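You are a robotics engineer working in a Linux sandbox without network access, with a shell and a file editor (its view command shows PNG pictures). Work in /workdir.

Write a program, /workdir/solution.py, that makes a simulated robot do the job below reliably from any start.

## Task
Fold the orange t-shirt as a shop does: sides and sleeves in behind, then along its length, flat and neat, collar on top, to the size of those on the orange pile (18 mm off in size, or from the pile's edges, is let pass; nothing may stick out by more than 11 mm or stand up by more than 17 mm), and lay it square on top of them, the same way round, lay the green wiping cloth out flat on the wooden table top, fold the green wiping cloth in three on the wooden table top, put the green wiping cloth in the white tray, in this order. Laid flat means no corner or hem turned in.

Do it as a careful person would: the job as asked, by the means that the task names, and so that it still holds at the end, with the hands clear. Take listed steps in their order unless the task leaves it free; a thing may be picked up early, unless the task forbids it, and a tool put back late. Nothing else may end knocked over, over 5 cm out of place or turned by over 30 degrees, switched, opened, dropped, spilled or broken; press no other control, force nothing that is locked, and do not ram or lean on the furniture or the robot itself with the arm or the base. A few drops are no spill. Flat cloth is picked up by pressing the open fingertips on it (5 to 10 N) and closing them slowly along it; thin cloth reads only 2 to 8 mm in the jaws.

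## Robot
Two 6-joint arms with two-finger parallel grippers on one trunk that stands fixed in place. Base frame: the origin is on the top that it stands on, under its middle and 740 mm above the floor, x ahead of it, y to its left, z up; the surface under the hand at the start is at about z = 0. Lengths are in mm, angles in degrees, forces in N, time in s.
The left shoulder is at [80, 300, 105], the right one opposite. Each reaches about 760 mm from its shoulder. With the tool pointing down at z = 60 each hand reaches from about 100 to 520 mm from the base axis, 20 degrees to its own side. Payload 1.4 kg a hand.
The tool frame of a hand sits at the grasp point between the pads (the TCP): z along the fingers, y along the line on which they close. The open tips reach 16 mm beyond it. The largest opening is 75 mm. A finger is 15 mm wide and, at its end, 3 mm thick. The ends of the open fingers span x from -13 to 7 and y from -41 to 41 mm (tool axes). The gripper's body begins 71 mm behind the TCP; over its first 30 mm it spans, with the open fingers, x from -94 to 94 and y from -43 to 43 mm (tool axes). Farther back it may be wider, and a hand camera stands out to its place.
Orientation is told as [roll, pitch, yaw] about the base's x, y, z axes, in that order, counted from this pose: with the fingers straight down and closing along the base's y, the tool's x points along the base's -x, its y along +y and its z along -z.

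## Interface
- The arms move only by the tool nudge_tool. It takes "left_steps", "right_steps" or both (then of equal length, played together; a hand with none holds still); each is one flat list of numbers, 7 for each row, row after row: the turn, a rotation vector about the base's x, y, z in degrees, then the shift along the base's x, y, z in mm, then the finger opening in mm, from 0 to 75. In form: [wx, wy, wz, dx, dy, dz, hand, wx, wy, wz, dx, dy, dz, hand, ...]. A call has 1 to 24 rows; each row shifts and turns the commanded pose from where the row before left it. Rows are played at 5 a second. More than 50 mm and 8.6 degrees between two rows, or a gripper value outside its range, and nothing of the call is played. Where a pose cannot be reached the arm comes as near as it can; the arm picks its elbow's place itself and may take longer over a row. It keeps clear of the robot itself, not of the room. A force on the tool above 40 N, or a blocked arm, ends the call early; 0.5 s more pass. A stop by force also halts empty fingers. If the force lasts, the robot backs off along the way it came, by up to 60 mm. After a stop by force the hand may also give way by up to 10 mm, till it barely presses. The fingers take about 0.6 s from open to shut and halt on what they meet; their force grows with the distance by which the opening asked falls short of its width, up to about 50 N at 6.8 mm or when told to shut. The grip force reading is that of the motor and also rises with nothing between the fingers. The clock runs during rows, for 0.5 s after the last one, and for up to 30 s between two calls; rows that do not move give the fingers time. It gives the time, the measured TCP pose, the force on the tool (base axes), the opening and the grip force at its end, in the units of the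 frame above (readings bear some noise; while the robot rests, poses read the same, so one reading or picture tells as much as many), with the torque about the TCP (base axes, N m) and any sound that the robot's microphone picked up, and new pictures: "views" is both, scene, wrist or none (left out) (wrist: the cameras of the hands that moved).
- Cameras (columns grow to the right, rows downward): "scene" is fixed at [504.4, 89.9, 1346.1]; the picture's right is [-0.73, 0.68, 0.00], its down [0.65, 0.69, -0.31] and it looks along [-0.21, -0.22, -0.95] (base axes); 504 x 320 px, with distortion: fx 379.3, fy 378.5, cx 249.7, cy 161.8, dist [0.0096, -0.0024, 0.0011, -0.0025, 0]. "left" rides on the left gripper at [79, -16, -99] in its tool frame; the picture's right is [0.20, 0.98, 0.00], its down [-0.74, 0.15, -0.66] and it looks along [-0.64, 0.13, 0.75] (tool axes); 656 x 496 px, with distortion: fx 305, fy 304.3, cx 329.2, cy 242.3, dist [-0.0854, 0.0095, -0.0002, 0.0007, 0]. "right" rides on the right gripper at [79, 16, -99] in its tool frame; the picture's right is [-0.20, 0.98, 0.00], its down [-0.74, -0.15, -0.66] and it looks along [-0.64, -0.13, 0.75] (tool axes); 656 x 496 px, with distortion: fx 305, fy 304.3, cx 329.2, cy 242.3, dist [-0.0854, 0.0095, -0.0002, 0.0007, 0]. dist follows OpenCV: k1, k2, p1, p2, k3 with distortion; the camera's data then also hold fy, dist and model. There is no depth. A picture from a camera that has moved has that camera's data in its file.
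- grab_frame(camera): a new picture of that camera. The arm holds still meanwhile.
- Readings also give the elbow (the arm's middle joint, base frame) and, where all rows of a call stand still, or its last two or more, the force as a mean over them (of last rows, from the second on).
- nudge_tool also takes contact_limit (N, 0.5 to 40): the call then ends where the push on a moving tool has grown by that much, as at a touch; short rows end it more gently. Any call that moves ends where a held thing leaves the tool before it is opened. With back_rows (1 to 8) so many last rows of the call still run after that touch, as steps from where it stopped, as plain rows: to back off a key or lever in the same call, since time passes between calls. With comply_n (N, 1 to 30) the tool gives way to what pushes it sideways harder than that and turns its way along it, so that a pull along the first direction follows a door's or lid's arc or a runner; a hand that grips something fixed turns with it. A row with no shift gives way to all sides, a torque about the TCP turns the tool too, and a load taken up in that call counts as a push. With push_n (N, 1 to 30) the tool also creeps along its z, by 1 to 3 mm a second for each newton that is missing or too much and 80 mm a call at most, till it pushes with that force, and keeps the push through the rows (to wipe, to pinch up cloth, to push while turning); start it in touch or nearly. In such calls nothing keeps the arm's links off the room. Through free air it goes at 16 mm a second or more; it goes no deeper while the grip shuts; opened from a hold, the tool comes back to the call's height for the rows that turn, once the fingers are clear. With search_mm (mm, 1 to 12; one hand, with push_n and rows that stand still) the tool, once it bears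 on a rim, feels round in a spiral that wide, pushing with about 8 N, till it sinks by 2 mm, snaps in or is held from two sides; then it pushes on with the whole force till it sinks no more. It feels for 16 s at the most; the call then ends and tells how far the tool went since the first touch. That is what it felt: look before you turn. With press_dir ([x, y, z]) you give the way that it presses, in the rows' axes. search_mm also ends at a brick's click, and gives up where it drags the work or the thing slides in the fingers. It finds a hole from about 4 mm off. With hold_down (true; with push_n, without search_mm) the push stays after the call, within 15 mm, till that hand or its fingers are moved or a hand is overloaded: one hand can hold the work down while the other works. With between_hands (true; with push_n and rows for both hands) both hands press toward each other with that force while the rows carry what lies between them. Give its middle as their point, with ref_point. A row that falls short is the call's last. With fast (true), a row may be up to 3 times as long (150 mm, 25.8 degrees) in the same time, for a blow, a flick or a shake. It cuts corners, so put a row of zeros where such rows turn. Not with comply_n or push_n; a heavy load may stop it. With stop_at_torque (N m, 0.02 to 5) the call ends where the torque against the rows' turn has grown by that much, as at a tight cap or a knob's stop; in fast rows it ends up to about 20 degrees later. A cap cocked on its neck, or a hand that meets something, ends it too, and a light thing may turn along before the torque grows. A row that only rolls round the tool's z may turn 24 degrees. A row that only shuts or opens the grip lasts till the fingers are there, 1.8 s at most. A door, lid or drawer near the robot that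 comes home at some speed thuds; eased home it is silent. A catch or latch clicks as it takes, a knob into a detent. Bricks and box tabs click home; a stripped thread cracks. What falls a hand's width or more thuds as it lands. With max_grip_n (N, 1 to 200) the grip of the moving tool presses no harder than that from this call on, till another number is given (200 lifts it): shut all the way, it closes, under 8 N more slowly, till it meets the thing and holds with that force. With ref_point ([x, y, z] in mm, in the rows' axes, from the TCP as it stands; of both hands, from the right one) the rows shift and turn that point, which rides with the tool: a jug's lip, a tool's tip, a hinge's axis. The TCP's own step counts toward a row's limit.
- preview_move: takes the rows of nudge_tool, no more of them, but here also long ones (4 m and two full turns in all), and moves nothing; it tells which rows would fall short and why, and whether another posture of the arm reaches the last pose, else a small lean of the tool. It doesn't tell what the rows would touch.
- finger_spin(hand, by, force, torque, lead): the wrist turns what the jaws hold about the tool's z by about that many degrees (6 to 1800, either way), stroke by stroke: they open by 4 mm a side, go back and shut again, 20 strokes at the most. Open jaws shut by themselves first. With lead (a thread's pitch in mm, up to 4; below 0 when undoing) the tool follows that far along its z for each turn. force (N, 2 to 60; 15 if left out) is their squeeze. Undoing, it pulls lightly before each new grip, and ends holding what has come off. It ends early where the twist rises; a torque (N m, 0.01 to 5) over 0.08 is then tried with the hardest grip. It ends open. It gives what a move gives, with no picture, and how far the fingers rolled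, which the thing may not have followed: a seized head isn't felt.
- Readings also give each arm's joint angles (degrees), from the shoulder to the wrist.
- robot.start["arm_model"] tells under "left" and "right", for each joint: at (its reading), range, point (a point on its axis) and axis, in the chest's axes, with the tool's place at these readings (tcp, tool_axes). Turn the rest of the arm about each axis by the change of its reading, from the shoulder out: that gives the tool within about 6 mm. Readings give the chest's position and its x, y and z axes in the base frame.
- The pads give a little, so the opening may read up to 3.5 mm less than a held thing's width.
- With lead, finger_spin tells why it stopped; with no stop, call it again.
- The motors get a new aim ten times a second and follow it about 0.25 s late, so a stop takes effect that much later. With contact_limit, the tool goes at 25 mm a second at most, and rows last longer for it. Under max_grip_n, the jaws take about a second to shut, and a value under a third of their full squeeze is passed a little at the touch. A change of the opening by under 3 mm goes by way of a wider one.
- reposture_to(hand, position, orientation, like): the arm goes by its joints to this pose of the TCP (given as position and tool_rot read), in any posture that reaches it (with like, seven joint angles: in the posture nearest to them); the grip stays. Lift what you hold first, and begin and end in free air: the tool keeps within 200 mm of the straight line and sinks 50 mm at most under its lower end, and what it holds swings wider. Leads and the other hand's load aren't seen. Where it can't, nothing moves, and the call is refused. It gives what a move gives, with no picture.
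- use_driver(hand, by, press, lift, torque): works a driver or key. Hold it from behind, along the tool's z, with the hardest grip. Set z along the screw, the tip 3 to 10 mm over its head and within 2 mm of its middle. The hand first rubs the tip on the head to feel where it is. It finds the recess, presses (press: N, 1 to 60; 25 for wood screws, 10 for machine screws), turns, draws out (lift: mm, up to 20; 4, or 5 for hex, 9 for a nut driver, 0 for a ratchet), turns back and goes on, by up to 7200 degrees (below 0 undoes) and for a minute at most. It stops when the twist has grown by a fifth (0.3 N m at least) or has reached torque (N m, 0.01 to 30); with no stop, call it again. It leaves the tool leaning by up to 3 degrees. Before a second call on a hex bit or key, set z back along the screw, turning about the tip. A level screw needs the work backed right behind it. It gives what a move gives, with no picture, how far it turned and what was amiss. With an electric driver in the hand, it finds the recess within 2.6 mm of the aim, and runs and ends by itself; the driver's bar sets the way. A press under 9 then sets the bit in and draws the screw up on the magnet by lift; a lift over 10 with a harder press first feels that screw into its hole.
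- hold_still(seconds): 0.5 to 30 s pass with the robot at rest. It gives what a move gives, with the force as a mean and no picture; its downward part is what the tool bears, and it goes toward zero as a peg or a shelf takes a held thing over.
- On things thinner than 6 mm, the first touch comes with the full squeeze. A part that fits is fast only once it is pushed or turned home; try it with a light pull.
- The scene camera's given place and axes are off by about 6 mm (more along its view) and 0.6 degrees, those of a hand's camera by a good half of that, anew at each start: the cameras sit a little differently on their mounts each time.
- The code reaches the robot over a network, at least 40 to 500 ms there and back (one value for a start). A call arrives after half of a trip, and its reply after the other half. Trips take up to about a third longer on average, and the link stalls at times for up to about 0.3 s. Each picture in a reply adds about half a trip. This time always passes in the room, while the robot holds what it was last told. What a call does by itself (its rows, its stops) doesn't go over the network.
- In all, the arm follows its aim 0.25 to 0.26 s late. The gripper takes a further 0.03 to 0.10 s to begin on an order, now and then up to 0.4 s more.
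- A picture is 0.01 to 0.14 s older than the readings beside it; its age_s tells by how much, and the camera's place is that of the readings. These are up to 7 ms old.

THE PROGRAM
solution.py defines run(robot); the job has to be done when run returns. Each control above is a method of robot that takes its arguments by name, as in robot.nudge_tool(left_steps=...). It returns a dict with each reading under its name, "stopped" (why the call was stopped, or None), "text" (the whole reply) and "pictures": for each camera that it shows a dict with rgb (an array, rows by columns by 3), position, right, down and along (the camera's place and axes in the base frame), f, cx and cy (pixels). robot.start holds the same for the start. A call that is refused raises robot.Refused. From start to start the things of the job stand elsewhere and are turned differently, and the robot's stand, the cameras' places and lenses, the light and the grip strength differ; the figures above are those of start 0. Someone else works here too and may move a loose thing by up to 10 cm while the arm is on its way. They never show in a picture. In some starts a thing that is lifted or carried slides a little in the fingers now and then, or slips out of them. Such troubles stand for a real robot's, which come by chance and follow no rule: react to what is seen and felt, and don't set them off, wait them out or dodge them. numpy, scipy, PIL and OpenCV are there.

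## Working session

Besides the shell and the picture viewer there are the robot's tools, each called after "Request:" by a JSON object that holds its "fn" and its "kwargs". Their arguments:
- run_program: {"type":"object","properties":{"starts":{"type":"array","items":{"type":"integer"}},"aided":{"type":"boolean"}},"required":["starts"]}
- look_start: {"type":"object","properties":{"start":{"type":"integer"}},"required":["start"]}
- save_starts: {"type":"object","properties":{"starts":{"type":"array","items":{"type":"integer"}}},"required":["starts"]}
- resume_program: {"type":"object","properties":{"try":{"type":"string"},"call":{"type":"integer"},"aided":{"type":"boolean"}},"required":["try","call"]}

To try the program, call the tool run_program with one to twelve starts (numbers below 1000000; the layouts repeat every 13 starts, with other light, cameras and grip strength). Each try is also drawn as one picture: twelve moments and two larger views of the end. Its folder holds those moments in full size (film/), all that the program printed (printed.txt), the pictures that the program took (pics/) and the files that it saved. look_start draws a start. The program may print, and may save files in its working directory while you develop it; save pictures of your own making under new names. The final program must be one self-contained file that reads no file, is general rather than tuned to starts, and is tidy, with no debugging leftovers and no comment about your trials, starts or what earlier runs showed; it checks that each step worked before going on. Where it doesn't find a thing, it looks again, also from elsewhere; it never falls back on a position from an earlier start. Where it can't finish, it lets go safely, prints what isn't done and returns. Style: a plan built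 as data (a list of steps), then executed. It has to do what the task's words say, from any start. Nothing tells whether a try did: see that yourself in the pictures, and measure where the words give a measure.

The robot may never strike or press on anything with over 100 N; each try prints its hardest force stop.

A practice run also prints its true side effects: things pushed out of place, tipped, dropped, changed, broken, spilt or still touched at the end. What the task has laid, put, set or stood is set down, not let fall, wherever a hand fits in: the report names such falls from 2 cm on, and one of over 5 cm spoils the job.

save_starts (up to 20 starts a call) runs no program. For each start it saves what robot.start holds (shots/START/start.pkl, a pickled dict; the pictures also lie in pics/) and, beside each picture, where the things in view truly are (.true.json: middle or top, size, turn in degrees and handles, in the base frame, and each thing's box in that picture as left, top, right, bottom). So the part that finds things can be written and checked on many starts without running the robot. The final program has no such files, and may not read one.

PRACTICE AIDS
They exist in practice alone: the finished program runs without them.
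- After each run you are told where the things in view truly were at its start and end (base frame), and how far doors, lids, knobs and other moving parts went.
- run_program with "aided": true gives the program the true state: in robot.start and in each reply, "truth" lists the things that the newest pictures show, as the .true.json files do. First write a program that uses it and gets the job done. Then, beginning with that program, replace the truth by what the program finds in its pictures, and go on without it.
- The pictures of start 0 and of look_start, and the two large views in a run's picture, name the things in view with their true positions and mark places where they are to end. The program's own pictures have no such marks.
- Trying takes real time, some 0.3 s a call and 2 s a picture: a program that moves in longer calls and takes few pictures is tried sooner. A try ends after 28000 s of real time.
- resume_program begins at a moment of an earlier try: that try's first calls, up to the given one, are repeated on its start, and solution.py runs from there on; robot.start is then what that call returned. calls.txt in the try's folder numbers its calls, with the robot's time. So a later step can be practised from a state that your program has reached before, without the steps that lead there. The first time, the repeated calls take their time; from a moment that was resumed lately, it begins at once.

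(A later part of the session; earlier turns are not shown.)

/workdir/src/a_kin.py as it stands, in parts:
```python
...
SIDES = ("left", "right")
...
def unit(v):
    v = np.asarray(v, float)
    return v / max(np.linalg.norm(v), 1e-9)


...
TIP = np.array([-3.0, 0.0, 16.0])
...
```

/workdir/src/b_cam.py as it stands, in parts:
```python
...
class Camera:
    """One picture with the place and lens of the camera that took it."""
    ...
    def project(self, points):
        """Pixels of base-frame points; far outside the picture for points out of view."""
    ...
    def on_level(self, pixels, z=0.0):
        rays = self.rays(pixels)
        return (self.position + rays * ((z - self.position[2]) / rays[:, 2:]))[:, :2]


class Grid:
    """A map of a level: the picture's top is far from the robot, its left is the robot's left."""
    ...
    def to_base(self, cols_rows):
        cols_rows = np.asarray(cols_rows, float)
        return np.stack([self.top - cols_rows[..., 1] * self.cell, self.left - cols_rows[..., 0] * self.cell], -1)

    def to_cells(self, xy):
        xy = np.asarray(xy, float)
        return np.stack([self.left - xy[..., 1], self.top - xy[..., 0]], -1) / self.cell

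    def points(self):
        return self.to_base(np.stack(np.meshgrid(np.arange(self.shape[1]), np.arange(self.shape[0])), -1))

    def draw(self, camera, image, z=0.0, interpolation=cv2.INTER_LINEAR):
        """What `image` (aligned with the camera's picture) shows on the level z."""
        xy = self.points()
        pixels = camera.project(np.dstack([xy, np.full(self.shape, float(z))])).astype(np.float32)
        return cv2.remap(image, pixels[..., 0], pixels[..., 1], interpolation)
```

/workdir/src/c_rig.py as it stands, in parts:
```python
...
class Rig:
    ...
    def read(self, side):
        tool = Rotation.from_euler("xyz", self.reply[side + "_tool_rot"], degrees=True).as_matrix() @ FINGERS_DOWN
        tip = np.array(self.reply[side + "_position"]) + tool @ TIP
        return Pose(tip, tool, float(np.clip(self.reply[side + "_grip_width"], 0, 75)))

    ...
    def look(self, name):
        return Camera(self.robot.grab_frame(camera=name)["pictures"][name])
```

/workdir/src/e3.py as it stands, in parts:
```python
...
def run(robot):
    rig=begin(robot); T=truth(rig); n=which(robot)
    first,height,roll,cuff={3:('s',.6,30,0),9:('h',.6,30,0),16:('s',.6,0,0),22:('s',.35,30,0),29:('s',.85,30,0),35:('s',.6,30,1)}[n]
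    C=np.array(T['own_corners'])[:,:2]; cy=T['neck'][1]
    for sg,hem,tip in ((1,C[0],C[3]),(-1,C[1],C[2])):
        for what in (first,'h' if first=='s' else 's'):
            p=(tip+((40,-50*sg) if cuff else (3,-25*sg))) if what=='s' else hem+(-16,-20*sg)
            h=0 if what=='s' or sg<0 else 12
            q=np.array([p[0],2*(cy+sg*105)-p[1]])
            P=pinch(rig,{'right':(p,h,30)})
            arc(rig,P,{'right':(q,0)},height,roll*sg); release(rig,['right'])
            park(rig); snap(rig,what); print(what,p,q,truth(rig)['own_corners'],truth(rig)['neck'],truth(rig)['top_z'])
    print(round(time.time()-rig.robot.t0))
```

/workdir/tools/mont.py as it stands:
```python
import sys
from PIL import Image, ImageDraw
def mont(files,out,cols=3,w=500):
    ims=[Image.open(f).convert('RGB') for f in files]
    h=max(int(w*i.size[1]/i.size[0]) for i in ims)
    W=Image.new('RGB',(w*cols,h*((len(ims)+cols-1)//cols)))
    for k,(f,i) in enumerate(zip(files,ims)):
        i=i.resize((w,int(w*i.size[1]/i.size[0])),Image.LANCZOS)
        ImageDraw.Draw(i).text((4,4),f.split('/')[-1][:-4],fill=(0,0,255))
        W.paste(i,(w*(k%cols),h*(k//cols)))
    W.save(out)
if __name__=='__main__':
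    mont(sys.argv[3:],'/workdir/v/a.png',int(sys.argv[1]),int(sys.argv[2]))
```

View /workdir/v/a.png

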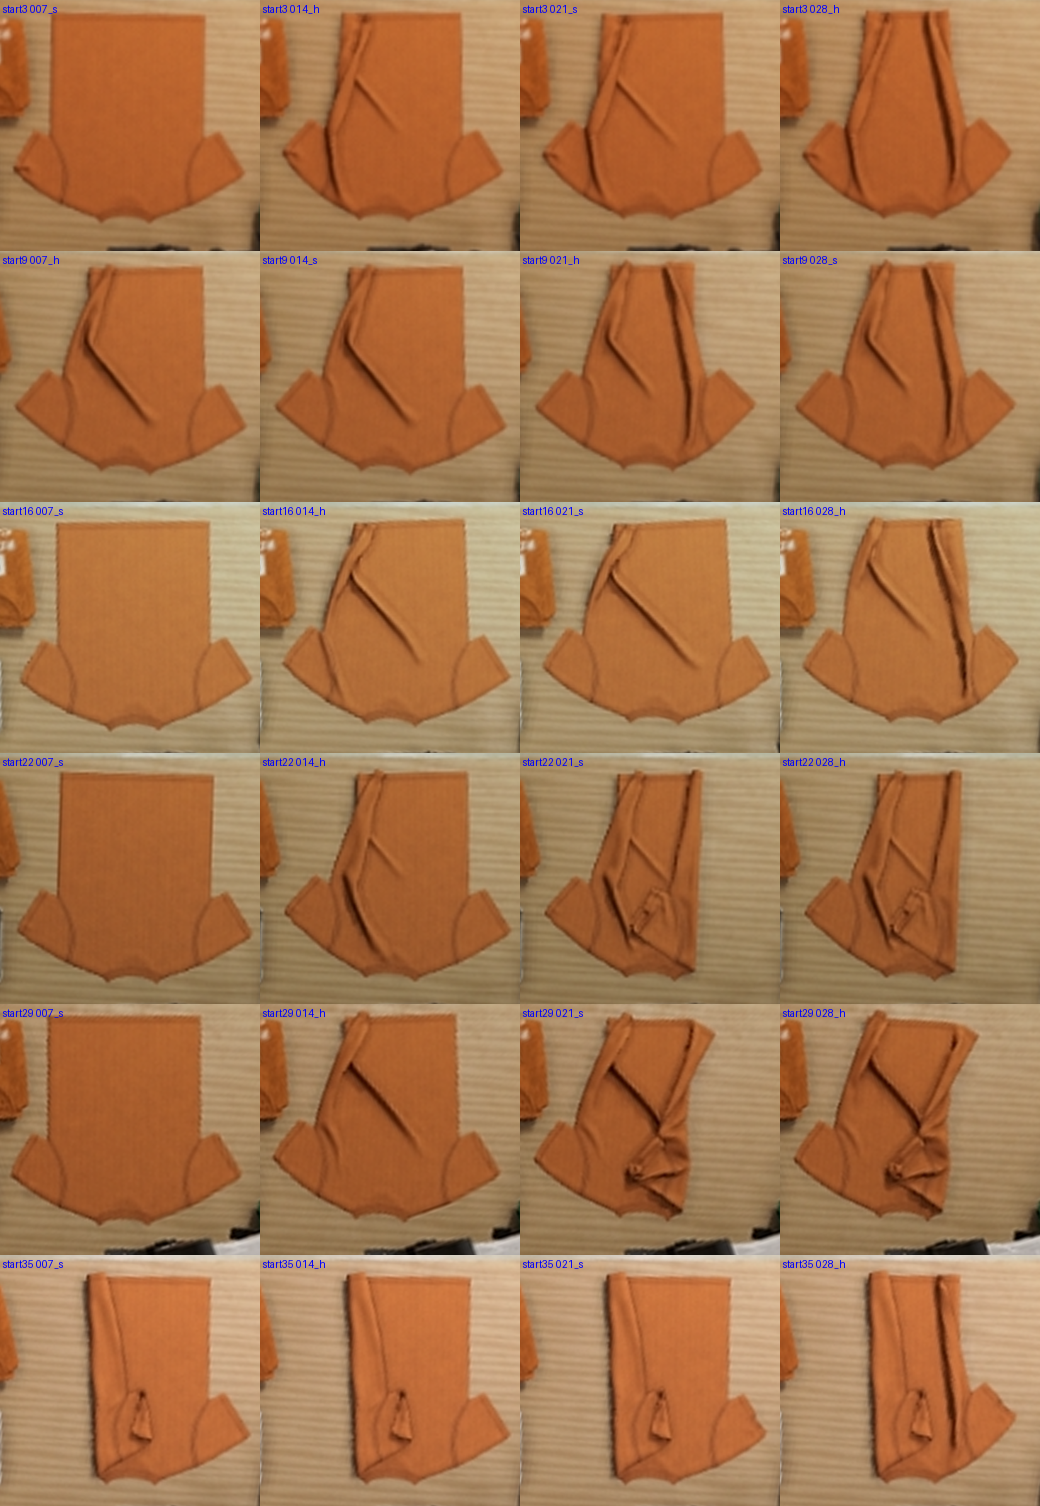

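```bash
cd /workdir; ls runs/006_start3/pics | grep png | tr '\n' ' '; sed -i 's/^def mont(files,out,cols=3,w=500):/def mont(files,out,cols=3,w=500):\n    import os\n    if os.path.exists(out): os.remove(out)\n    files=[f for f in files if os.path.exists(f)]/' tools/mont.py; f(){ ls runs/$1/pics/*_right.png | sed -n "$2p"; }; python3 tools/mont.py 4 380 $(f 006_start3 2,5) $(f 006_start35 2,5) $(f 006_start22 10,13) $(f 006_start9 6,9)
```

```text
000_left.png 000_right.png 000_scene.png 002_right.png 003_right.png 004_right.png 006_right.png 008_scene.png 010_right.png 011_right.png 013_right.png 014_right.png 017_scene.png 019_right.png 020_right.png 022_right.png 023_right.png 026_scene.png 028_right.png 029_right.png 031_right.png 032_right.png 035_scene.png 
```

View /workdir/v/a.png

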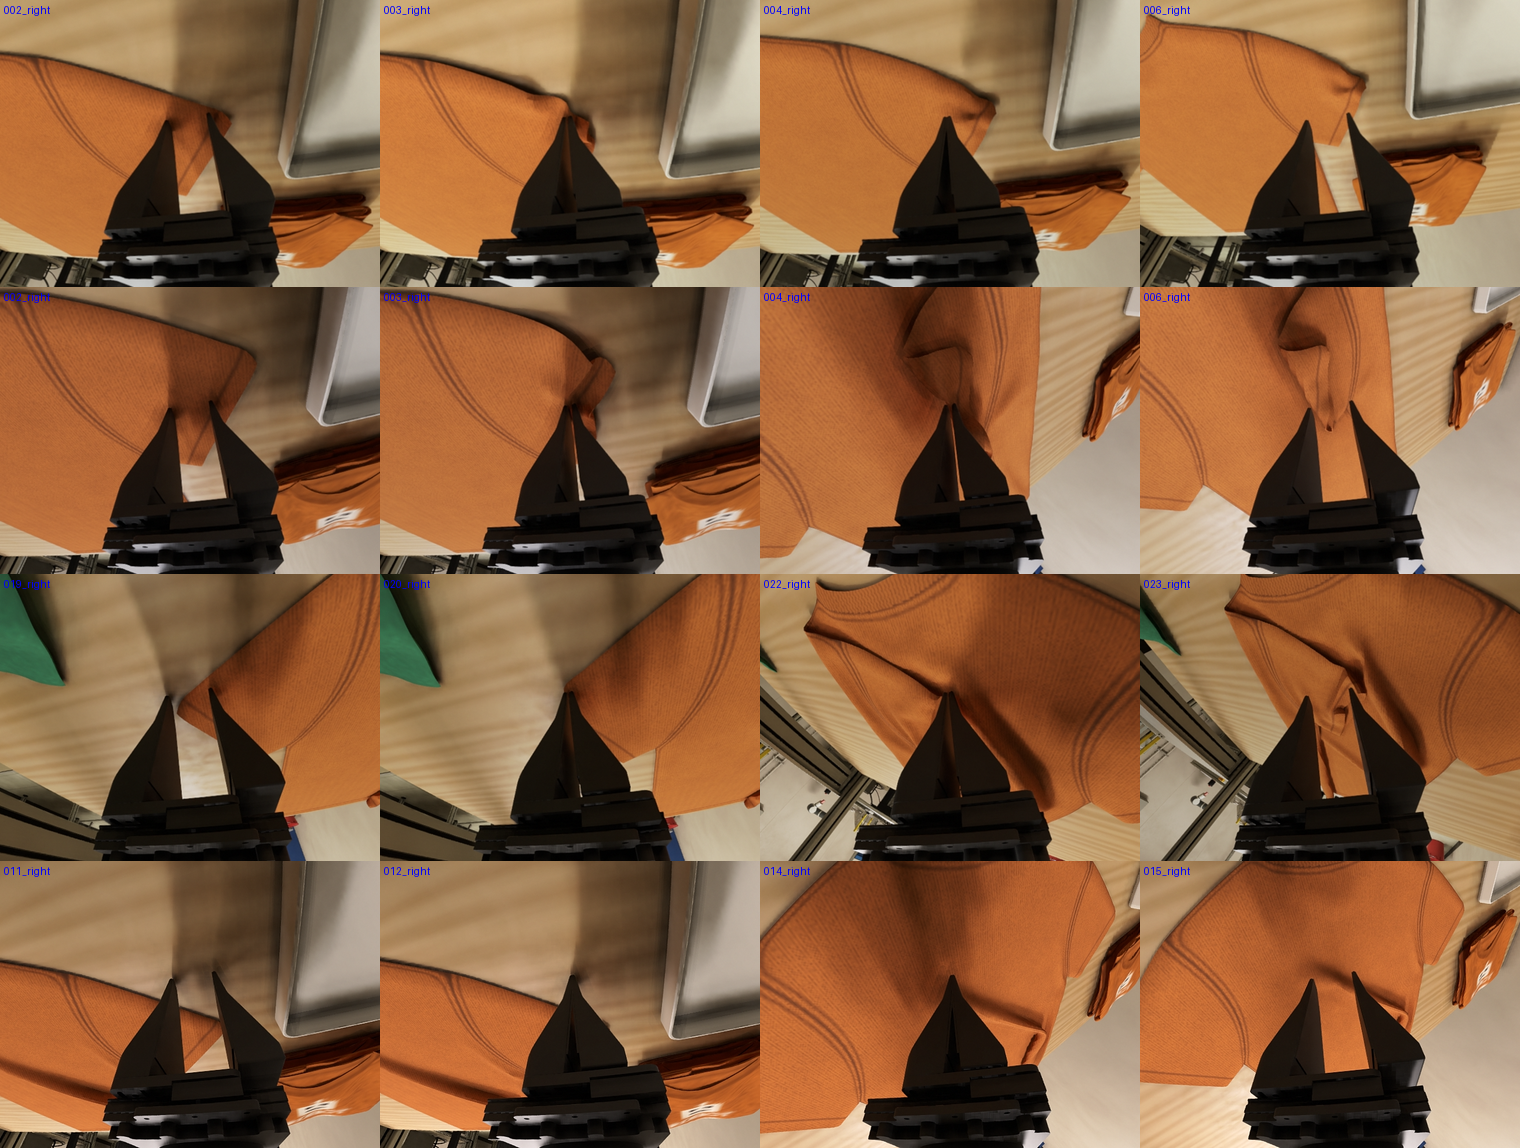

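```bash
cd /workdir; cat > tools/col.py <<'E'
import sys,pickle,json
exec(open('/workdir/src/a_kin.py').read()+open('/workdir/src/b_cam.py').read())
from PIL import Image
np.set_printoptions(precision=2,suppress=True,linewidth=200)
def feats(rgb):
    f=np.log(rgb.astype(np.float32)+6); return np.dstack([f[...,0]-f[...,1],f[...,1]-f[...,2]])
H=np.zeros((3,400,500))
for i in range(40):
    s=pickle.load(open(f'/workdir/shots/{i}/start.pkl','rb'))
    T={t['name']:t for t in json.load(open(f'/workdir/shots/{i}/pics/000_scene.true.json'))['things']}
    c=Camera(s['pictures']['scene']); F=feats(cv2.GaussianBlur(c.rgb,(3,3),0))
    out=[]
    for p in ([560,-150,2],[560,-560,0],T['green wiping cloth']['centre'],np.array(T['white tray']['centre'])+[0,-90,-9]):
        u,v=c.project(p).round().astype(int); out.append(np.r_[np.median(F[v-2:v+3,u-2:u+3].reshape(-1,2),0)]) 
    if i%4==0: print(i,*out,c.rgb[v,u])
    for k,n in enumerate(('scene','left','right')):
        rgb=cv2.GaussianBlur(s['pictures'][n]['rgb'],(3,3),0); F=feats(rgb)[rgb.max(2)>45]
        H[k]+=np.histogram2d(F[:,1],F[:,0],bins=(400,500),range=((-.4,1.6),(-1.1,1.4)))[0]
im=np.hstack([np.log1p(h)/np.log1p(h.max())*255 for h in H]).astype(np.uint8)
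im=cv2.applyColorMap(im,cv2.COLORMAP_INFERNO)
for k in range(3):
    for x in np.arange(-1,1.3,.5): cv2.putText(im,f'{x:.1f}',(int(k*500+(x+1.1)*200),390),0,.4,(255,255,255)); cv2.line(im,(int(k*500+(x+1.1)*200),0),(int(k*500+(x+1.1)*200),400),(60,60,60))
for y in np.arange(0,1.6,.5): cv2.putText(im,f'{y:.1f}',(0,int((y+.4)*200)),0,.4,(255,255,255)); cv2.line(im,(0,int((y+.4)*200)),(1500,int((y+.4)*200)),(60,60,60))
cv2.imwrite('/workdir/v/a.png',im)
E
python3 tools/col.py
```

```text
0 [0.53 0.64] [0.13 0.26] [-0.66  0.3 ] [0.02 0.06] [196 191 179]
4 [0.58 0.66] [0.19 0.3 ] [-0.6   0.31] [0.05 0.08] [196 186 172]
8 [0.58 0.65] [0.17 0.28] [-0.63  0.32] [0.04 0.07] [185 177 164]
12 [0.59 0.68] [0.18 0.3 ] [-0.6   0.37] [0.06 0.09] [195 183 167]
16 [0.48 0.62] [0.07 0.21] [-0.72  0.27] [-0.03  0.02] [184 190 186]
20 [0.52 0.62] [0.12 0.23] [-0.68  0.28] [0.02 0.03] [203 199 193]
24 [0.53 0.66] [0.12 0.27] [-0.66  0.32] [0.01 0.06] [199 198 185]
28 [0.58 0.62] [0.19 0.25] [-0.64  0.3 ] [0.06 0.04] [176 167 160]
32 [0.56 0.59] [0.16 0.24] [-0.68  0.27] [0.01 0.03] [153 152 149]
36 [0.57 0.61] [0.16 0.25] [-0.64  0.26] [0.03 0.03] [175 169 165]
```

View /workdir/v/a.png

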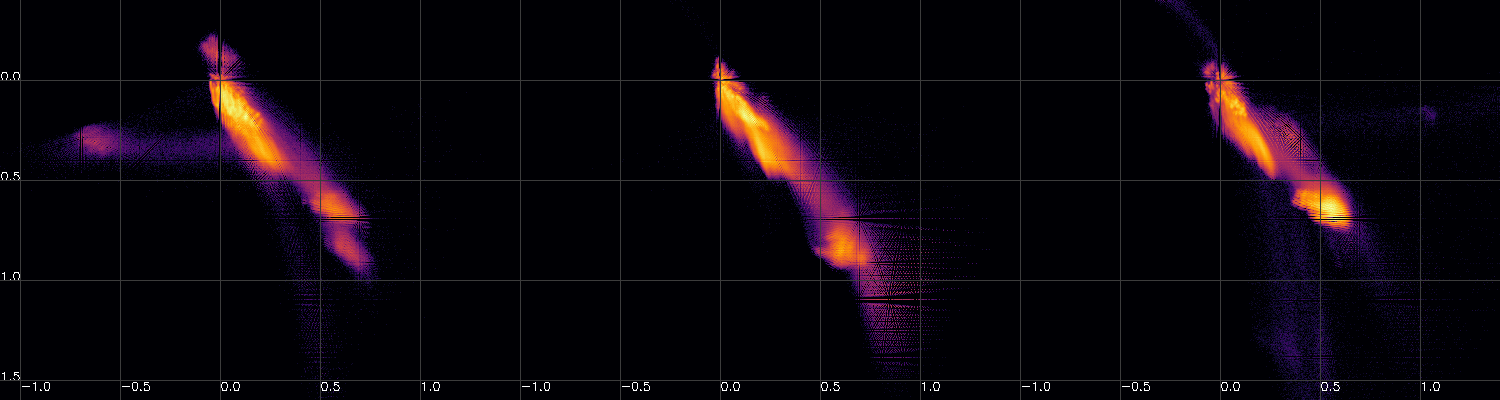

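```bash
cd /workdir; cat > src/d_see.py <<'E'


# ------------------------------------------------------------------ seeing

TABLE = Grid((-80, 820), (-820, 480), 2.0)
CLOTH_Z = 3.0


class Picture(Camera):
    """A camera's picture with its colours sorted: a score above zero means cloth of that colour."""

    def __init__(self, picture):
        super().__init__(picture)
        smooth = cv2.GaussianBlur(self.rgb.astype(np.float32), (0, 0), 0.6)
        logs = np.log(smooth + 6)
        self.bright = smooth.max(axis=2)
        self.red, self.yellow = logs[..., 0] - logs[..., 1], logs[..., 1] - logs[..., 2]
        warm = self.red[(self.bright > 70) & (self.yellow > 0.2) & (self.red > 0.05)]
        split = 0.38
        for _ in range(4):
            low, high = warm[warm < split], warm[warm >= split]
            if min(len(low), len(high)) > 500:
                split = float(np.clip((np.median(low) + np.median(high)) / 2, 0.32, 0.44))
        self.score = {"orange": np.minimum(self.red - split, self.yellow - 0.25), "green": -0.2 - self.red}
        self.wood = (self.red > -0.2) & (self.red < split) & (self.yellow > 0.1) & (self.bright > 55)

    def mask(self, colour, z=CLOTH_Z, grid=TABLE):
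        return grid.draw(self, self.score[colour], z) > 0

    def edge_pixels(self, colour):
        """Pixels where cloth of that colour borders on bare wood."""
        cloth = cv2.morphologyEx((self.score[colour] > 0).astype(np.uint8), cv2.MORPH_OPEN, disc(2))
        wood = cv2.morphologyEx(self.wood.astype(np.uint8), cv2.MORPH_OPEN, disc(2))
        dark = cv2.dilate((self.bright < 40).astype(np.uint8), disc(5))
        rim = (cloth > cv2.erode(cloth, disc(1))) & (cv2.dilate(wood, disc(3)) > 0) & (dark == 0)
        rows, cols = np.nonzero(rim)
        return np.column_stack([cols, rows]).astype(float)


def disc(radius):
    return cv2.getStructuringElement(cv2.MORPH_ELLIPSE, (2 * radius + 1, 2 * radius + 1))


class Patch:
    """A connected area on the table map."""

    def __init__(self, mask, grid=TABLE):
        self.mask, self.grid = ndimage.binary_fill_holes(mask), grid
        rows, cols = np.nonzero(self.mask)
        self.points = grid.to_base(np.column_stack([cols, rows]))
        self.area = len(rows) * grid.cell ** 2
        self.centre = self.points.mean(axis=0)
        inside = self.mask.astype(np.uint8)
        contour = max(cv2.findContours(inside, cv2.RETR_EXTERNAL, cv2.CHAIN_APPROX_NONE)[0], key=len)
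        self.outline = grid.to_base(contour[:, 0])
        inner, outer = (cv2.distanceTransform(m, cv2.DIST_L2, cv2.DIST_MASK_PRECISE) for m in (inside, 1 - inside))
        self.field = cv2.GaussianBlur(np.where(self.mask, 0.5 - inner, outer - 0.5), (0, 0), 1.0) * grid.cell

    def distance(self, xy):
        """How far points lie outside the patch; below zero inside."""
        cells = self.grid.to_cells(np.reshape(xy, (-1, 2)))
        return ndimage.map_coordinates(self.field, [cells[:, 1], cells[:, 0]], order=1, mode="nearest")


def patches(mask, least_area, grid=TABLE):
    """The mask's areas, largest first."""
    labels, count = ndimage.label(cv2.morphologyEx(mask.astype(np.uint8), cv2.MORPH_OPEN, disc(1)))
    areas = np.bincount(labels.ravel())[1:] * grid.cell ** 2
    return [Patch(labels == k + 1, grid) for k in np.argsort(-areas) if areas[k] >= least_area]


def register(picture, colour, patch, tip, shift, spread):
    """Fits a hand camera's view of a cloth's edge to that cloth's patch.

    Corrects the picture's pose in place. Gives the shift from the tip's reading to its place on the
    map, and the share of the edge that fits.
    """
    pixels = picture.edge_pixels(colour)
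    if len(pixels) < 60:
        return np.array(shift), 0.0
    rays = picture.rays(pixels[::max(1, len(pixels) // 400)])
    arm = picture.position - tip

    def seen(v, rays):
        spin = Rotation.from_rotvec(v[3:], degrees=True).as_matrix()
        eye, turned = tip + v[:3] + spin @ arm, rays @ spin.T
        return (eye + turned * ((CLOTH_Z - eye[2]) / np.minimum(turned[:, 2:], -0.05)))[:, :2]

    prior = np.array([*shift, 0, 0, 0, 0], float)
    sigma = np.array([spread, spread, 5, 2.5, 2.5, 2.0])
    first = seen(prior, rays)
    far = np.linalg.norm(first - tip[:2], axis=1)
    keep = (far < 330) & (np.abs(patch.distance(first)) < 25 + 1.5 * spread + 0.1 * far)
    if keep.sum() < 30:
        return np.array(shift), 0.0
    rays, noise = rays[keep], 1.5 + far[keep] / 100
    weight = math.sqrt(40 / len(rays))
    v = prior
    for reach in (8.0, 3.0, 1.5):
        def misfit(v):
            e = patch.distance(seen(v, rays)) / noise
            return np.r_[weight * np.sign(e) * reach * np.sqrt(np.log1p((e / reach) ** 2)), (v - prior) / sigma]
        v = optimize.least_squares(misfit, v, x_scale=sigma, diff_step=None, max_nfev=25).x
    spin = Rotation.from_rotvec(v[3:], degrees=True).as_matrix()
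    picture.position, picture.axes = tip + v[:3] + spin @ arm, spin @ picture.axes
    picture.fit = v
    return v[:2], float(np.mean(np.abs(patch.distance(seen(v, rays))) < 2 * noise))
E
sed -i 's/return Camera(self.robot.grab_frame/return Picture(self.robot.grab_frame/' src/c_rig.py
cat > tools/lib.py <<'E'
import sys,pickle,json,glob,os
for _f in ('a_kin','b_cam','c_rig','d_see'): exec(open(f'/workdir/src/{_f}.py').read())
from PIL import Image
np.set_printoptions(precision=1,suppress=True,linewidth=200)
def raw(f):
    d=json.load(open(f[:-4]+'.json')); d['rgb']=np.array(Image.open(f).convert('RGB')); return d
def load(f): return Picture(raw(f))
def pics(run,cam): return sorted(glob.glob(f'/workdir/runs/{run}/pics/*_{cam}.png'))
def shot(i): return pickle.load(open(f'/workdir/shots/{i}/start.pkl','rb'))
def true(i): return json.load(open(f'/workdir/shots/{i}/pics/000_scene.true.json'))['things']
def tip_of(pic,side):
    # tool pose from the nominal camera mount
    s=1 if side=='right' else -1
    M=Rotation.from_matrix(np.column_stack([[-0.2028*s,0.9792,0],[-0.7390,-0.1531*s,-0.6561],[-0.6425,-0.1331*s,0.7547]])).as_matrix()
    tool=pic.axes@M.T; return pic.position-tool@np.array([79,16*s,-99])+tool@TIP, tool
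def sheet(ims,cols,out='/workdir/v/a.png'):
    h=max(i.shape[0] for i in ims); w=max(i.shape[1] for i in ims)
    W=np.zeros((h*((len(ims)+cols-1)//cols),w*cols,3),np.uint8)
    for k,i in enumerate(ims): W[h*(k//cols):h*(k//cols)+i.shape[0],w*(k%cols):w*(k%cols)+i.shape[1]]=i
    Image.fromarray(W).save(out)
E
cat > tools/t2.py <<'E'
exec(open('/workdir/tools/lib.py').read())
# shirt template from many starts, aligned on the true corners
G=Grid((-40,520),(-300,300),1.0); acc=np.zeros(G.shape); cnt=np.zeros(G.shape)
for i in range(40):
    c=Picture(shot(i)['pictures']['scene']); T=true(i)[0]; C=np.array(T['own_corners'])[:,:2]; n=np.array(T['neck'][:2])
    ax=unit((C[0]+C[1])/2-n); R=np.array([ax,[-ax[1],ax[0]]]).T
    P=patches(c.mask('orange'),20000)[0]
    e=c.on_level(c.edge_pixels('orange'),3); e=e[np.abs(P.distance(e))<6]; L=(e-n)@R
    hem=L[(np.abs(L[:,0]-484)<40)&(np.abs(L[:,1])<140)]; left=L[(L[:,0]>250)&(L[:,0]<440)&(L[:,1]>100)]
    d=np.array([np.median(hem[:,0])-484,np.median(left[:,1])-181])
    if i<14: print(i,d,end=';')
    xy=(G.points()+d)@R.T+n; px=c.project(np.dstack([xy,np.full(G.shape,3.)])).astype(np.float32)
    o=cv2.remap(c.score['orange'],px[...,0],px[...,1],1)>0; w=cv2.remap(c.wood.astype(np.float32),px[...,0],px[...,1],1)>.5
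    acc+=o; cnt+=o|w
m=acc/np.maximum(cnt,1)
P=patches(m>.5,20000,G)[0]; o=P.outline
poly=cv2.approxPolyDP(o.astype(np.float32)[:,None],2.5,True)[:,0]; print(poly.tolist())
im=np.dstack([(m*255).astype(np.uint8)]*3).copy(); cv2.polylines(im,[G.to_cells(poly).astype(np.int32)],True,(255,0,0))
ims=[im]
for f in pics('006_start35','right')[1:3]+pics('006_start22','right')[9:12]:
    c=load(f); v=c.rgb.copy(); e=c.edge_pixels('orange').astype(int); v[e[:,1],e[:,0]]=(0,0,255); ims.append(v)
sheet([cv2.resize(i,None,fx=.7,fy=.7,interpolation=cv2.INTER_AREA) for i in ims],3)
E
python3 tools/t2.py
```

```text
0 [-25.2  -0.7];1 [-1.6 -9.4];2 [-13.4   2. ];3 [14.6  3.3];4 [-3.8 16.6];5 [9.9 1.7];6 [-0.2  6.7];7 [ 1.9 -7.7];8 [-13.1  -0.5];9 [3.9 0.4];10 [19.  7.];11 [-7.3 -7.9];12 [1.5 2.2];13 [1.1 9.2];[[484.0, 179.0], [475.0, 183.0], [204.0, 184.0], [197.0, 190.0], [205.0, 212.0], [201.0, 225.0], [113.0, 279.0], [104.0, 278.0], [88.0, 257.0], [37.0, 170.0], [11.0, 113.0], [1.0, 80.0], [-12.0, 59.0], [0.0, 30.0], [4.0, 0.0], [1.0, -29.0], [-8.0, -59.0], [46.0, -179.0], [62.0, -193.0], [76.0, -185.0], [90.0, -191.0], [131.0, -189.0], [139.0, -185.0], [142.0, -191.0], [165.0, -188.0], [181.0, -181.0], [188.0, -173.0], [198.0, -172.0], [207.0, -154.0], [224.0, -156.0], [235.0, -149.0], [244.0, -150.0], [250.0, -141.0], [245.0, -130.0], [249.0, -122.0], [281.0, -123.0], [281.0, -132.0], [288.0, -135.0], [289.0, -143.0], [299.0, -146.0], [304.0, -141.0], [306.0, -157.0], [308.0, -154.0], [314.0, -156.0], [313.0, -172.0], [309.0, -174.0], [310.0, -169.0], [306.0, -168.0], [308.0, -177.0], [313.0, -180.0], [479.0, -179.0], [485.0, -169.0]]
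```

View /workdir/v/a.png

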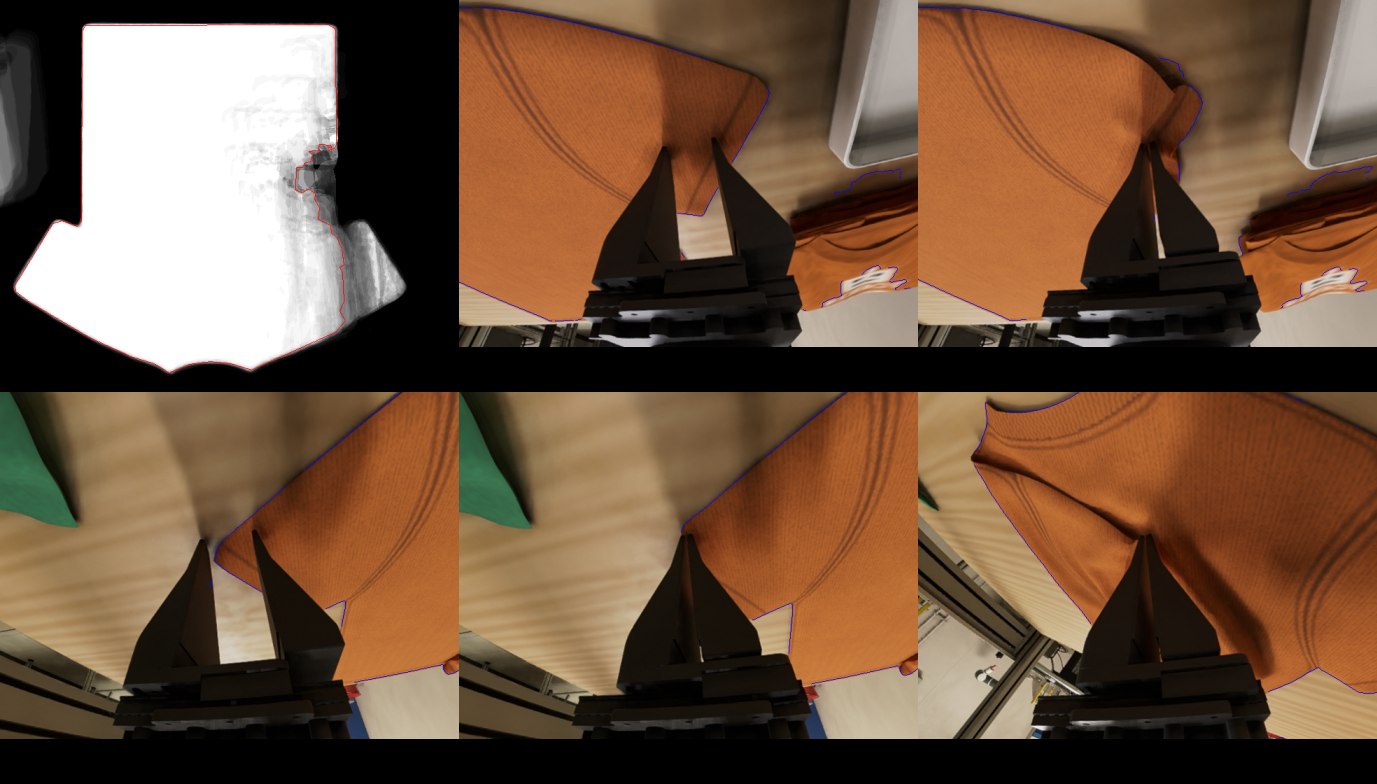

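```bash
cd /workdir; cat >> tools/lib.py <<'E'
HALF=np.array([(3,0),(0,30),(-11,60),(1,82),(11,113),(37,170),(88,257),(106,278),(203,222),(197,184),(484,182)],float)
def true_patch(T):
    C=np.array(T['own_corners'])[:,:2]; n=np.array(T['neck'][:2])
    ax=unit((C[0]+C[1])/2-n); R=np.array([ax,[-ax[1],ax[0]]]).T
    poly=np.vstack([HALF,HALF[::-1]*[1,-1]])@R.T+n
    m=np.zeros(TABLE.shape,np.uint8); cv2.fillPoly(m,[np.round(TABLE.to_cells(poly)*16).astype(np.int32)],1,shift=4)
    return Patch(m>0)
E
cat > tools/t3.py <<'E'
exec(open('/workdir/tools/lib.py').read())
import time
for i in range(0,14):
    c=Picture(shot(i)['pictures']['right']); tip,tool=tip_of(c,'right')
    t=time.time(); d,q=register(c,'orange',true_patch(true(i)[0]),tip,(0,0),15); print(i,tip,c.fit,round(q,2),round(time.time()-t,2))
for i in (3,9,16,22,29,35):
    c=load(pics(f'006_start{i}','right')[1]); tip,tool=tip_of(c,'right')
    d,q=register(c,'orange',true_patch(true(i)[0]),tip,(0,0),15); print(i,tip,c.fit,round(q,2))
for k in (1,2):
    c=load(pics(f'003_start1','right')[k]); tip,tool=tip_of(c,'right')
    d,q=register(c,'orange',true_patch(true(1)[0]),tip,(0,0),15); print(1,tip,c.fit,round(q,2))
for run,i in (('004_start3',3),('004_start1',1)):
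  for s in SIDES:
    c=load(pics(run,s)[1]); tip,tool=tip_of(c,s)
    d,q=register(c,'orange',true_patch(true(i)[0]),tip,(0,0),15); print(run,s,tip,c.fit,round(q,2))
E
python3 tools/t3.py
```

```text
0 [ 397.8 -295.1  109.9] [-0.3 -0.1  0.   1.8 -2.6 -0.8] 0.93 0.05
1 [ 399.  -295.5  108.9] [ 0.9 -1.  -0.1 -0.9 -0.9  1. ] 0.93 0.04
2 [ 398.  -295.2  112.5] [-1.1  0.2  7.1  3.  -3.2 -2.3] 0.99 0.06
3 [ 399.9 -295.5  108.9] [ 0.   0.1  0.8  0.2  1.4 -0.2] 0.96 0.04
4 [ 400.2 -295.7  108.9] [-0.9 -0.   1.3  1.8  1.1  0.1] 0.98 0.04
5 [ 399.9 -295.3  108.3] [ 0.1 -0.1 -2.  -0.2  0.6 -1.2] 0.94 0.06
6 [ 400.5 -295.2  108.9] [ 0.7 -0.2  0.6  1.7  0.4  0.1] 0.96 0.05
7 [ 397.8 -295.4  112. ] [ 1.   0.1 -0.5 -0.2 -3.4  2.2] 0.95 0.04
8 [ 398.7 -295.7  108.5] [-0.3 -0.1  2.1 -0.4 -1.2  0.3] 0.99 0.04
9 [ 399.2 -295.4  108.8] [ 0.4  0.   1.5  1.9 -1.4 -3. ] 0.91 0.05
10 [ 399.3 -295.1  108.3] [ 5.7 -0.4 -1.8 -0.3  0.3 -0.7] 0.95 0.05
11 [ 400.1 -294.8  108.5] [-0.  -0.2  1.7 -1.6  1.2 -1. ] 0.88 0.05
12 [ 399.6 -295.1  108.8] [ 0.4 -1.4 -0.  -2.1  1.1  0.7] 0.95 0.05
13 [ 397.5 -295.3  110.3] [-0.4 -0.1  5.3  2.4 -2.6 -0.3] 0.98 0.06
3 [266.6   4.    5.4] [ 1.8 -8.4  0.3  0.1  0.1  0.9] 0.99
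9 [629.3 -88.7   6.7] [ 0.2  0.2 -0.   3.1  0.8 -0.5] 0.96
16 [264.8   3.5   5.6] [  2.2 -12.    0.5  -0.4  -0.2  -0. ] 1.0
22 [266.7   1.4   3.8] [-5.7  1.4 -0.1  1.1  0.4 -2.4] 0.95
29 [269.3   2.2   5.7] [ -0.1 -10.4  -0.2  -0.3   0.5   0.8] 1.0
35 [305.3 -25.    3.2] [-4.5  2.2 -0.  -0.1 -0.5 -2. ] 1.0
1 [ 339.  -414.1   32.6] [ 2.  -0.7  0.4  0.4 -0.2 -0.9] 0.71
1 [ 339.8 -415.7    3.3] [ 2.2 -0.5  0.5  1.1 -1.2 -0. ] 0.82
004_start3 left [278.4  -4.3  18.3] [-1.3 -0.5 -0.4 -0.1  1.9  0. ] 0.88
004_start3 right [629.3 -86.8  19.8] [ 1.   0.6 -9.8 -1.1  0.1 -0.7] 0.84
004_start1 left [ 311.5 -143.    13.6] [ 0.8  0.9 -0.3  0.5 -3.2  4.2] 0.8
004_start1 right [ 568.2 -357.6    4.3] [ 0.6 -0.5  0.5 -2.1  0.2  1. ] 0.93
```

```bash
cd /workdir; sed -i 's/np.where(self.mask, 0.5 - inner, outer - 0.5), (0, 0), 1.0)/np.where(self.mask, 0.5 - inner, outer - 0.5).astype(float), (0, 0), 1.0)/; s/, diff_step=None//' src/d_see.py; python3 tools/t3.py
```

```text
0 [ 397.8 -295.1  109.9] [-0.7 -0.5  0.   1.9 -2.7 -0.8] 0.93 0.04
1 [ 399.  -295.5  108.9] [ 4.  -8.  -0.1  0.4 -0.5  1.1] 0.94 0.04
2 [ 398.  -295.2  112.5] [-4.   3.8  6.8  2.3 -3.5 -2.4] 0.98 0.03
3 [ 399.9 -295.5  108.9] [-0.6 -0.5  2.9  0.2  1.6 -0.7] 0.98 0.03
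4 [ 400.2 -295.7  108.9] [ 0.  -5.   2.   2.7  1.3  0.1] 0.98 0.03
5 [ 399.9 -295.3  108.3] [ 2.4 -6.6 -3.   1.1  1.7 -0.8] 0.94 0.03
6 [ 400.5 -295.2  108.9] [ 5.  -4.   1.9  2.5  1.1 -0.1] 0.98 0.03
7 [ 397.8 -295.4  112. ] [ 3.4  0.4 -2.2 -0.2 -3.5  2.3] 0.97 0.03
8 [ 398.7 -295.7  108.5] [-2.9 -4.4  1.6  0.3 -1.5  0.7] 0.98 0.03
9 [ 399.2 -295.4  108.8] [-0.2 -3.1  3.2  2.3 -1.2 -3.2] 0.96 0.03
10 [ 399.3 -295.1  108.3] [ 8.9 -7.8 -2.7  1.   0.4 -0.7] 0.98 0.03
11 [ 400.1 -294.8  108.5] [ 3.9 -8.8  3.   0.   1.7 -1.3] 0.98 0.04
12 [ 399.6 -295.1  108.8] [  1.3 -10.6  -1.7  -0.5   0.9   1. ] 0.97 0.03
13 [ 397.5 -295.3  110.3] [-1.4  1.6  5.8  2.  -2.6 -0.4] 0.97 0.04
3 [266.6   4.    5.4] [ 2.9 -8.2 -0.9  0.2 -0.1  0.8] 0.99
9 [629.3 -88.7   6.7] [ 4.5  0.8 -1.4  3.2  1.4 -0.3] 0.96
16 [264.8   3.5   5.6] [  2.2 -12.5   0.1   0.2  -0.7   0.3] 1.0
22 [266.7   1.4   3.8] [-3.   1.7 -3.9  2.9  0.8 -1.7] 0.98
29 [269.3   2.2   5.7] [  0.6 -10.4  -1.4   0.1   0.1   1. ] 1.0
35 [305.3 -25.    3.2] [-4.8  2.1  0.4 -0.  -0.5 -1.8] 1.0
1 [ 339.  -414.1   32.6] [ 19.  -39.3 -26.8   8.7   0.2  -5.7] 0.71
1 [ 339.8 -415.7    3.3] [ 21.1 -38.5 -25.6   8.4  -0.3  -3.8] 0.84
004_start3 left [278.4  -4.3  18.3] [-1.7 -2.  -3.3  0.3  0.2  0.9] 0.91
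004_start3 right [629.3 -86.8  19.8] [-4.2 -0.5 -8.3 -1.4 -0.7 -1.4] 0.84
004_start1 left [ 311.5 -143.    13.6] [ 8.9 10.9 -9.7  1.1 -3.2  1. ] 0.96
004_start1 right [ 568.2 -357.6    4.3] [ 5.2 -0.6 -0.  -2.4  0.9  0.3] 0.93
```

```bash
cd /workdir; cat > tools/t4.py <<'E'
exec(open('/workdir/tools/lib.py').read())
P=true_patch(true(1)[0]); G=Grid((200,600),(-600,-250),0.8); ims=[]
for k in (2,):
    c=load(pics(f'003_start1','right')[k]); tip,tool=tip_of(c,'right')
    for j in range(2):
        v=G.draw(c,c.rgb,3).copy(); cv2.polylines(v,[G.to_cells(P.outline).astype(np.int32)],True,(255,255,255))
        for p in G.to_cells(c.on_level(c.edge_pixels('orange'),3)).astype(int): cv2.circle(v,tuple(int(x) for x in np.clip(p,-1e4,1e4)),0,(0,0,255))
        ims.append(v); register(c,'orange',P,tip,(0,0),15)
c=load(pics('004_start1','scene')[-1]); 
c=load(pics('006_start16','scene')[1]); v=Grid((150,550),(-600,-250),0.8).draw(c,c.rgb,3).copy(); cv2.polylines(v,[G.to_cells(P.outline).astype(np.int32)],True,(255,255,255)); ims.append(v)
sheet(ims,3)
E
python3 tools/t4.py
```

```text
(no output)
```

View /workdir/v/a.png

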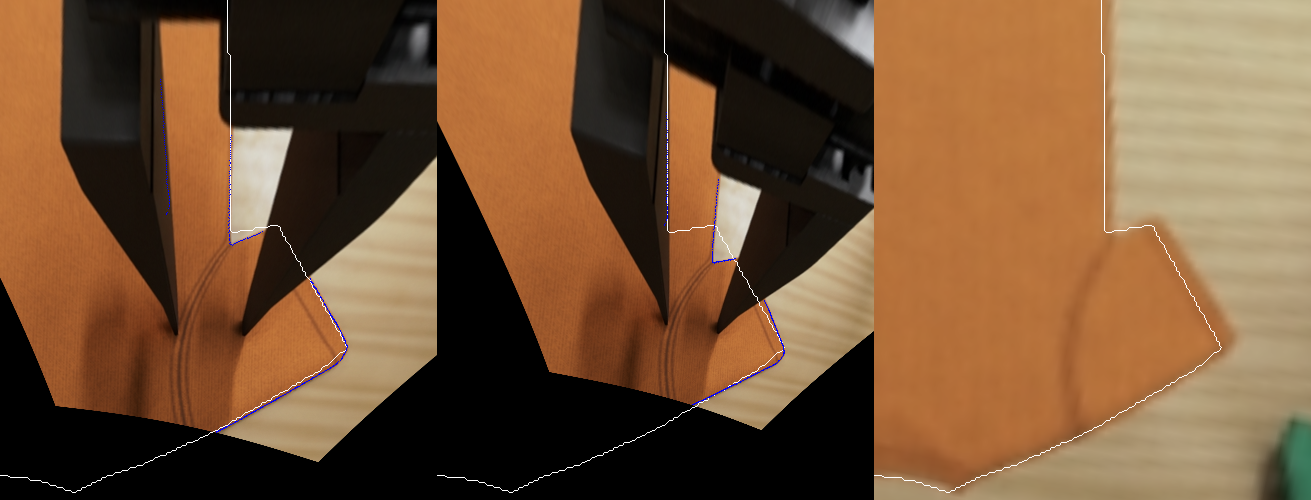

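```bash
cd /workdir; cat > tools/t5.py <<'E'
exec(open('/workdir/tools/lib.py').read())
def hull_mask(c,tcp,tool,w,pts_f,pts_b):
    m=np.zeros(c.rgb.shape[:2],np.uint8)
    for pts in [np.array([(x,s*(w/2+y),z) for x,y,z in pts_f]) for s in (1,-1)]+[np.array(pts_b)]:
        px=c.project(tcp+pts@tool.T); px=px[px[:,0]>-5000]
        cv2.fillConvexPoly(m,cv2.convexHull(px.astype(np.int32)),1)
    return m
F=[(4,0,16),(-10,0,16),(4,3,16),(-10,3,16),(30,0,-55),(-18,0,-55),(30,16,-55),(-18,22,-55),(14,20,-40),(30,14,-72),(-18,22,-72),(30,0,-72)]
B=[(x,y,z) for x in (-40,25) for y in (-52,52) for z in (-68,-100)]
ims=[]
for f,s,w in ((pics('003_start1','right')[0],'right',75),(pics('003_start1','right')[2],'right',50),(pics('003_start1','right')[3],'right',3.5),(pics('003_start1','left')[0],'left',75),(pics('004_start3','left')[1],'left',30),(pics('004_start3','left')[2],'left',2)):
    c=load(f); tip,tool=tip_of(c,s); m=hull_mask(c,tip-tool@TIP,tool,w,F,B)
    v=(255*(c.rgb/255)**.6).astype(np.uint8); v[m>cv2.erode(m,disc(1))]=(0,255,255); ims.append(v[150:,80:590])
sheet(ims,3)
E
python3 tools/t5.py
```

```text
(no output)
```

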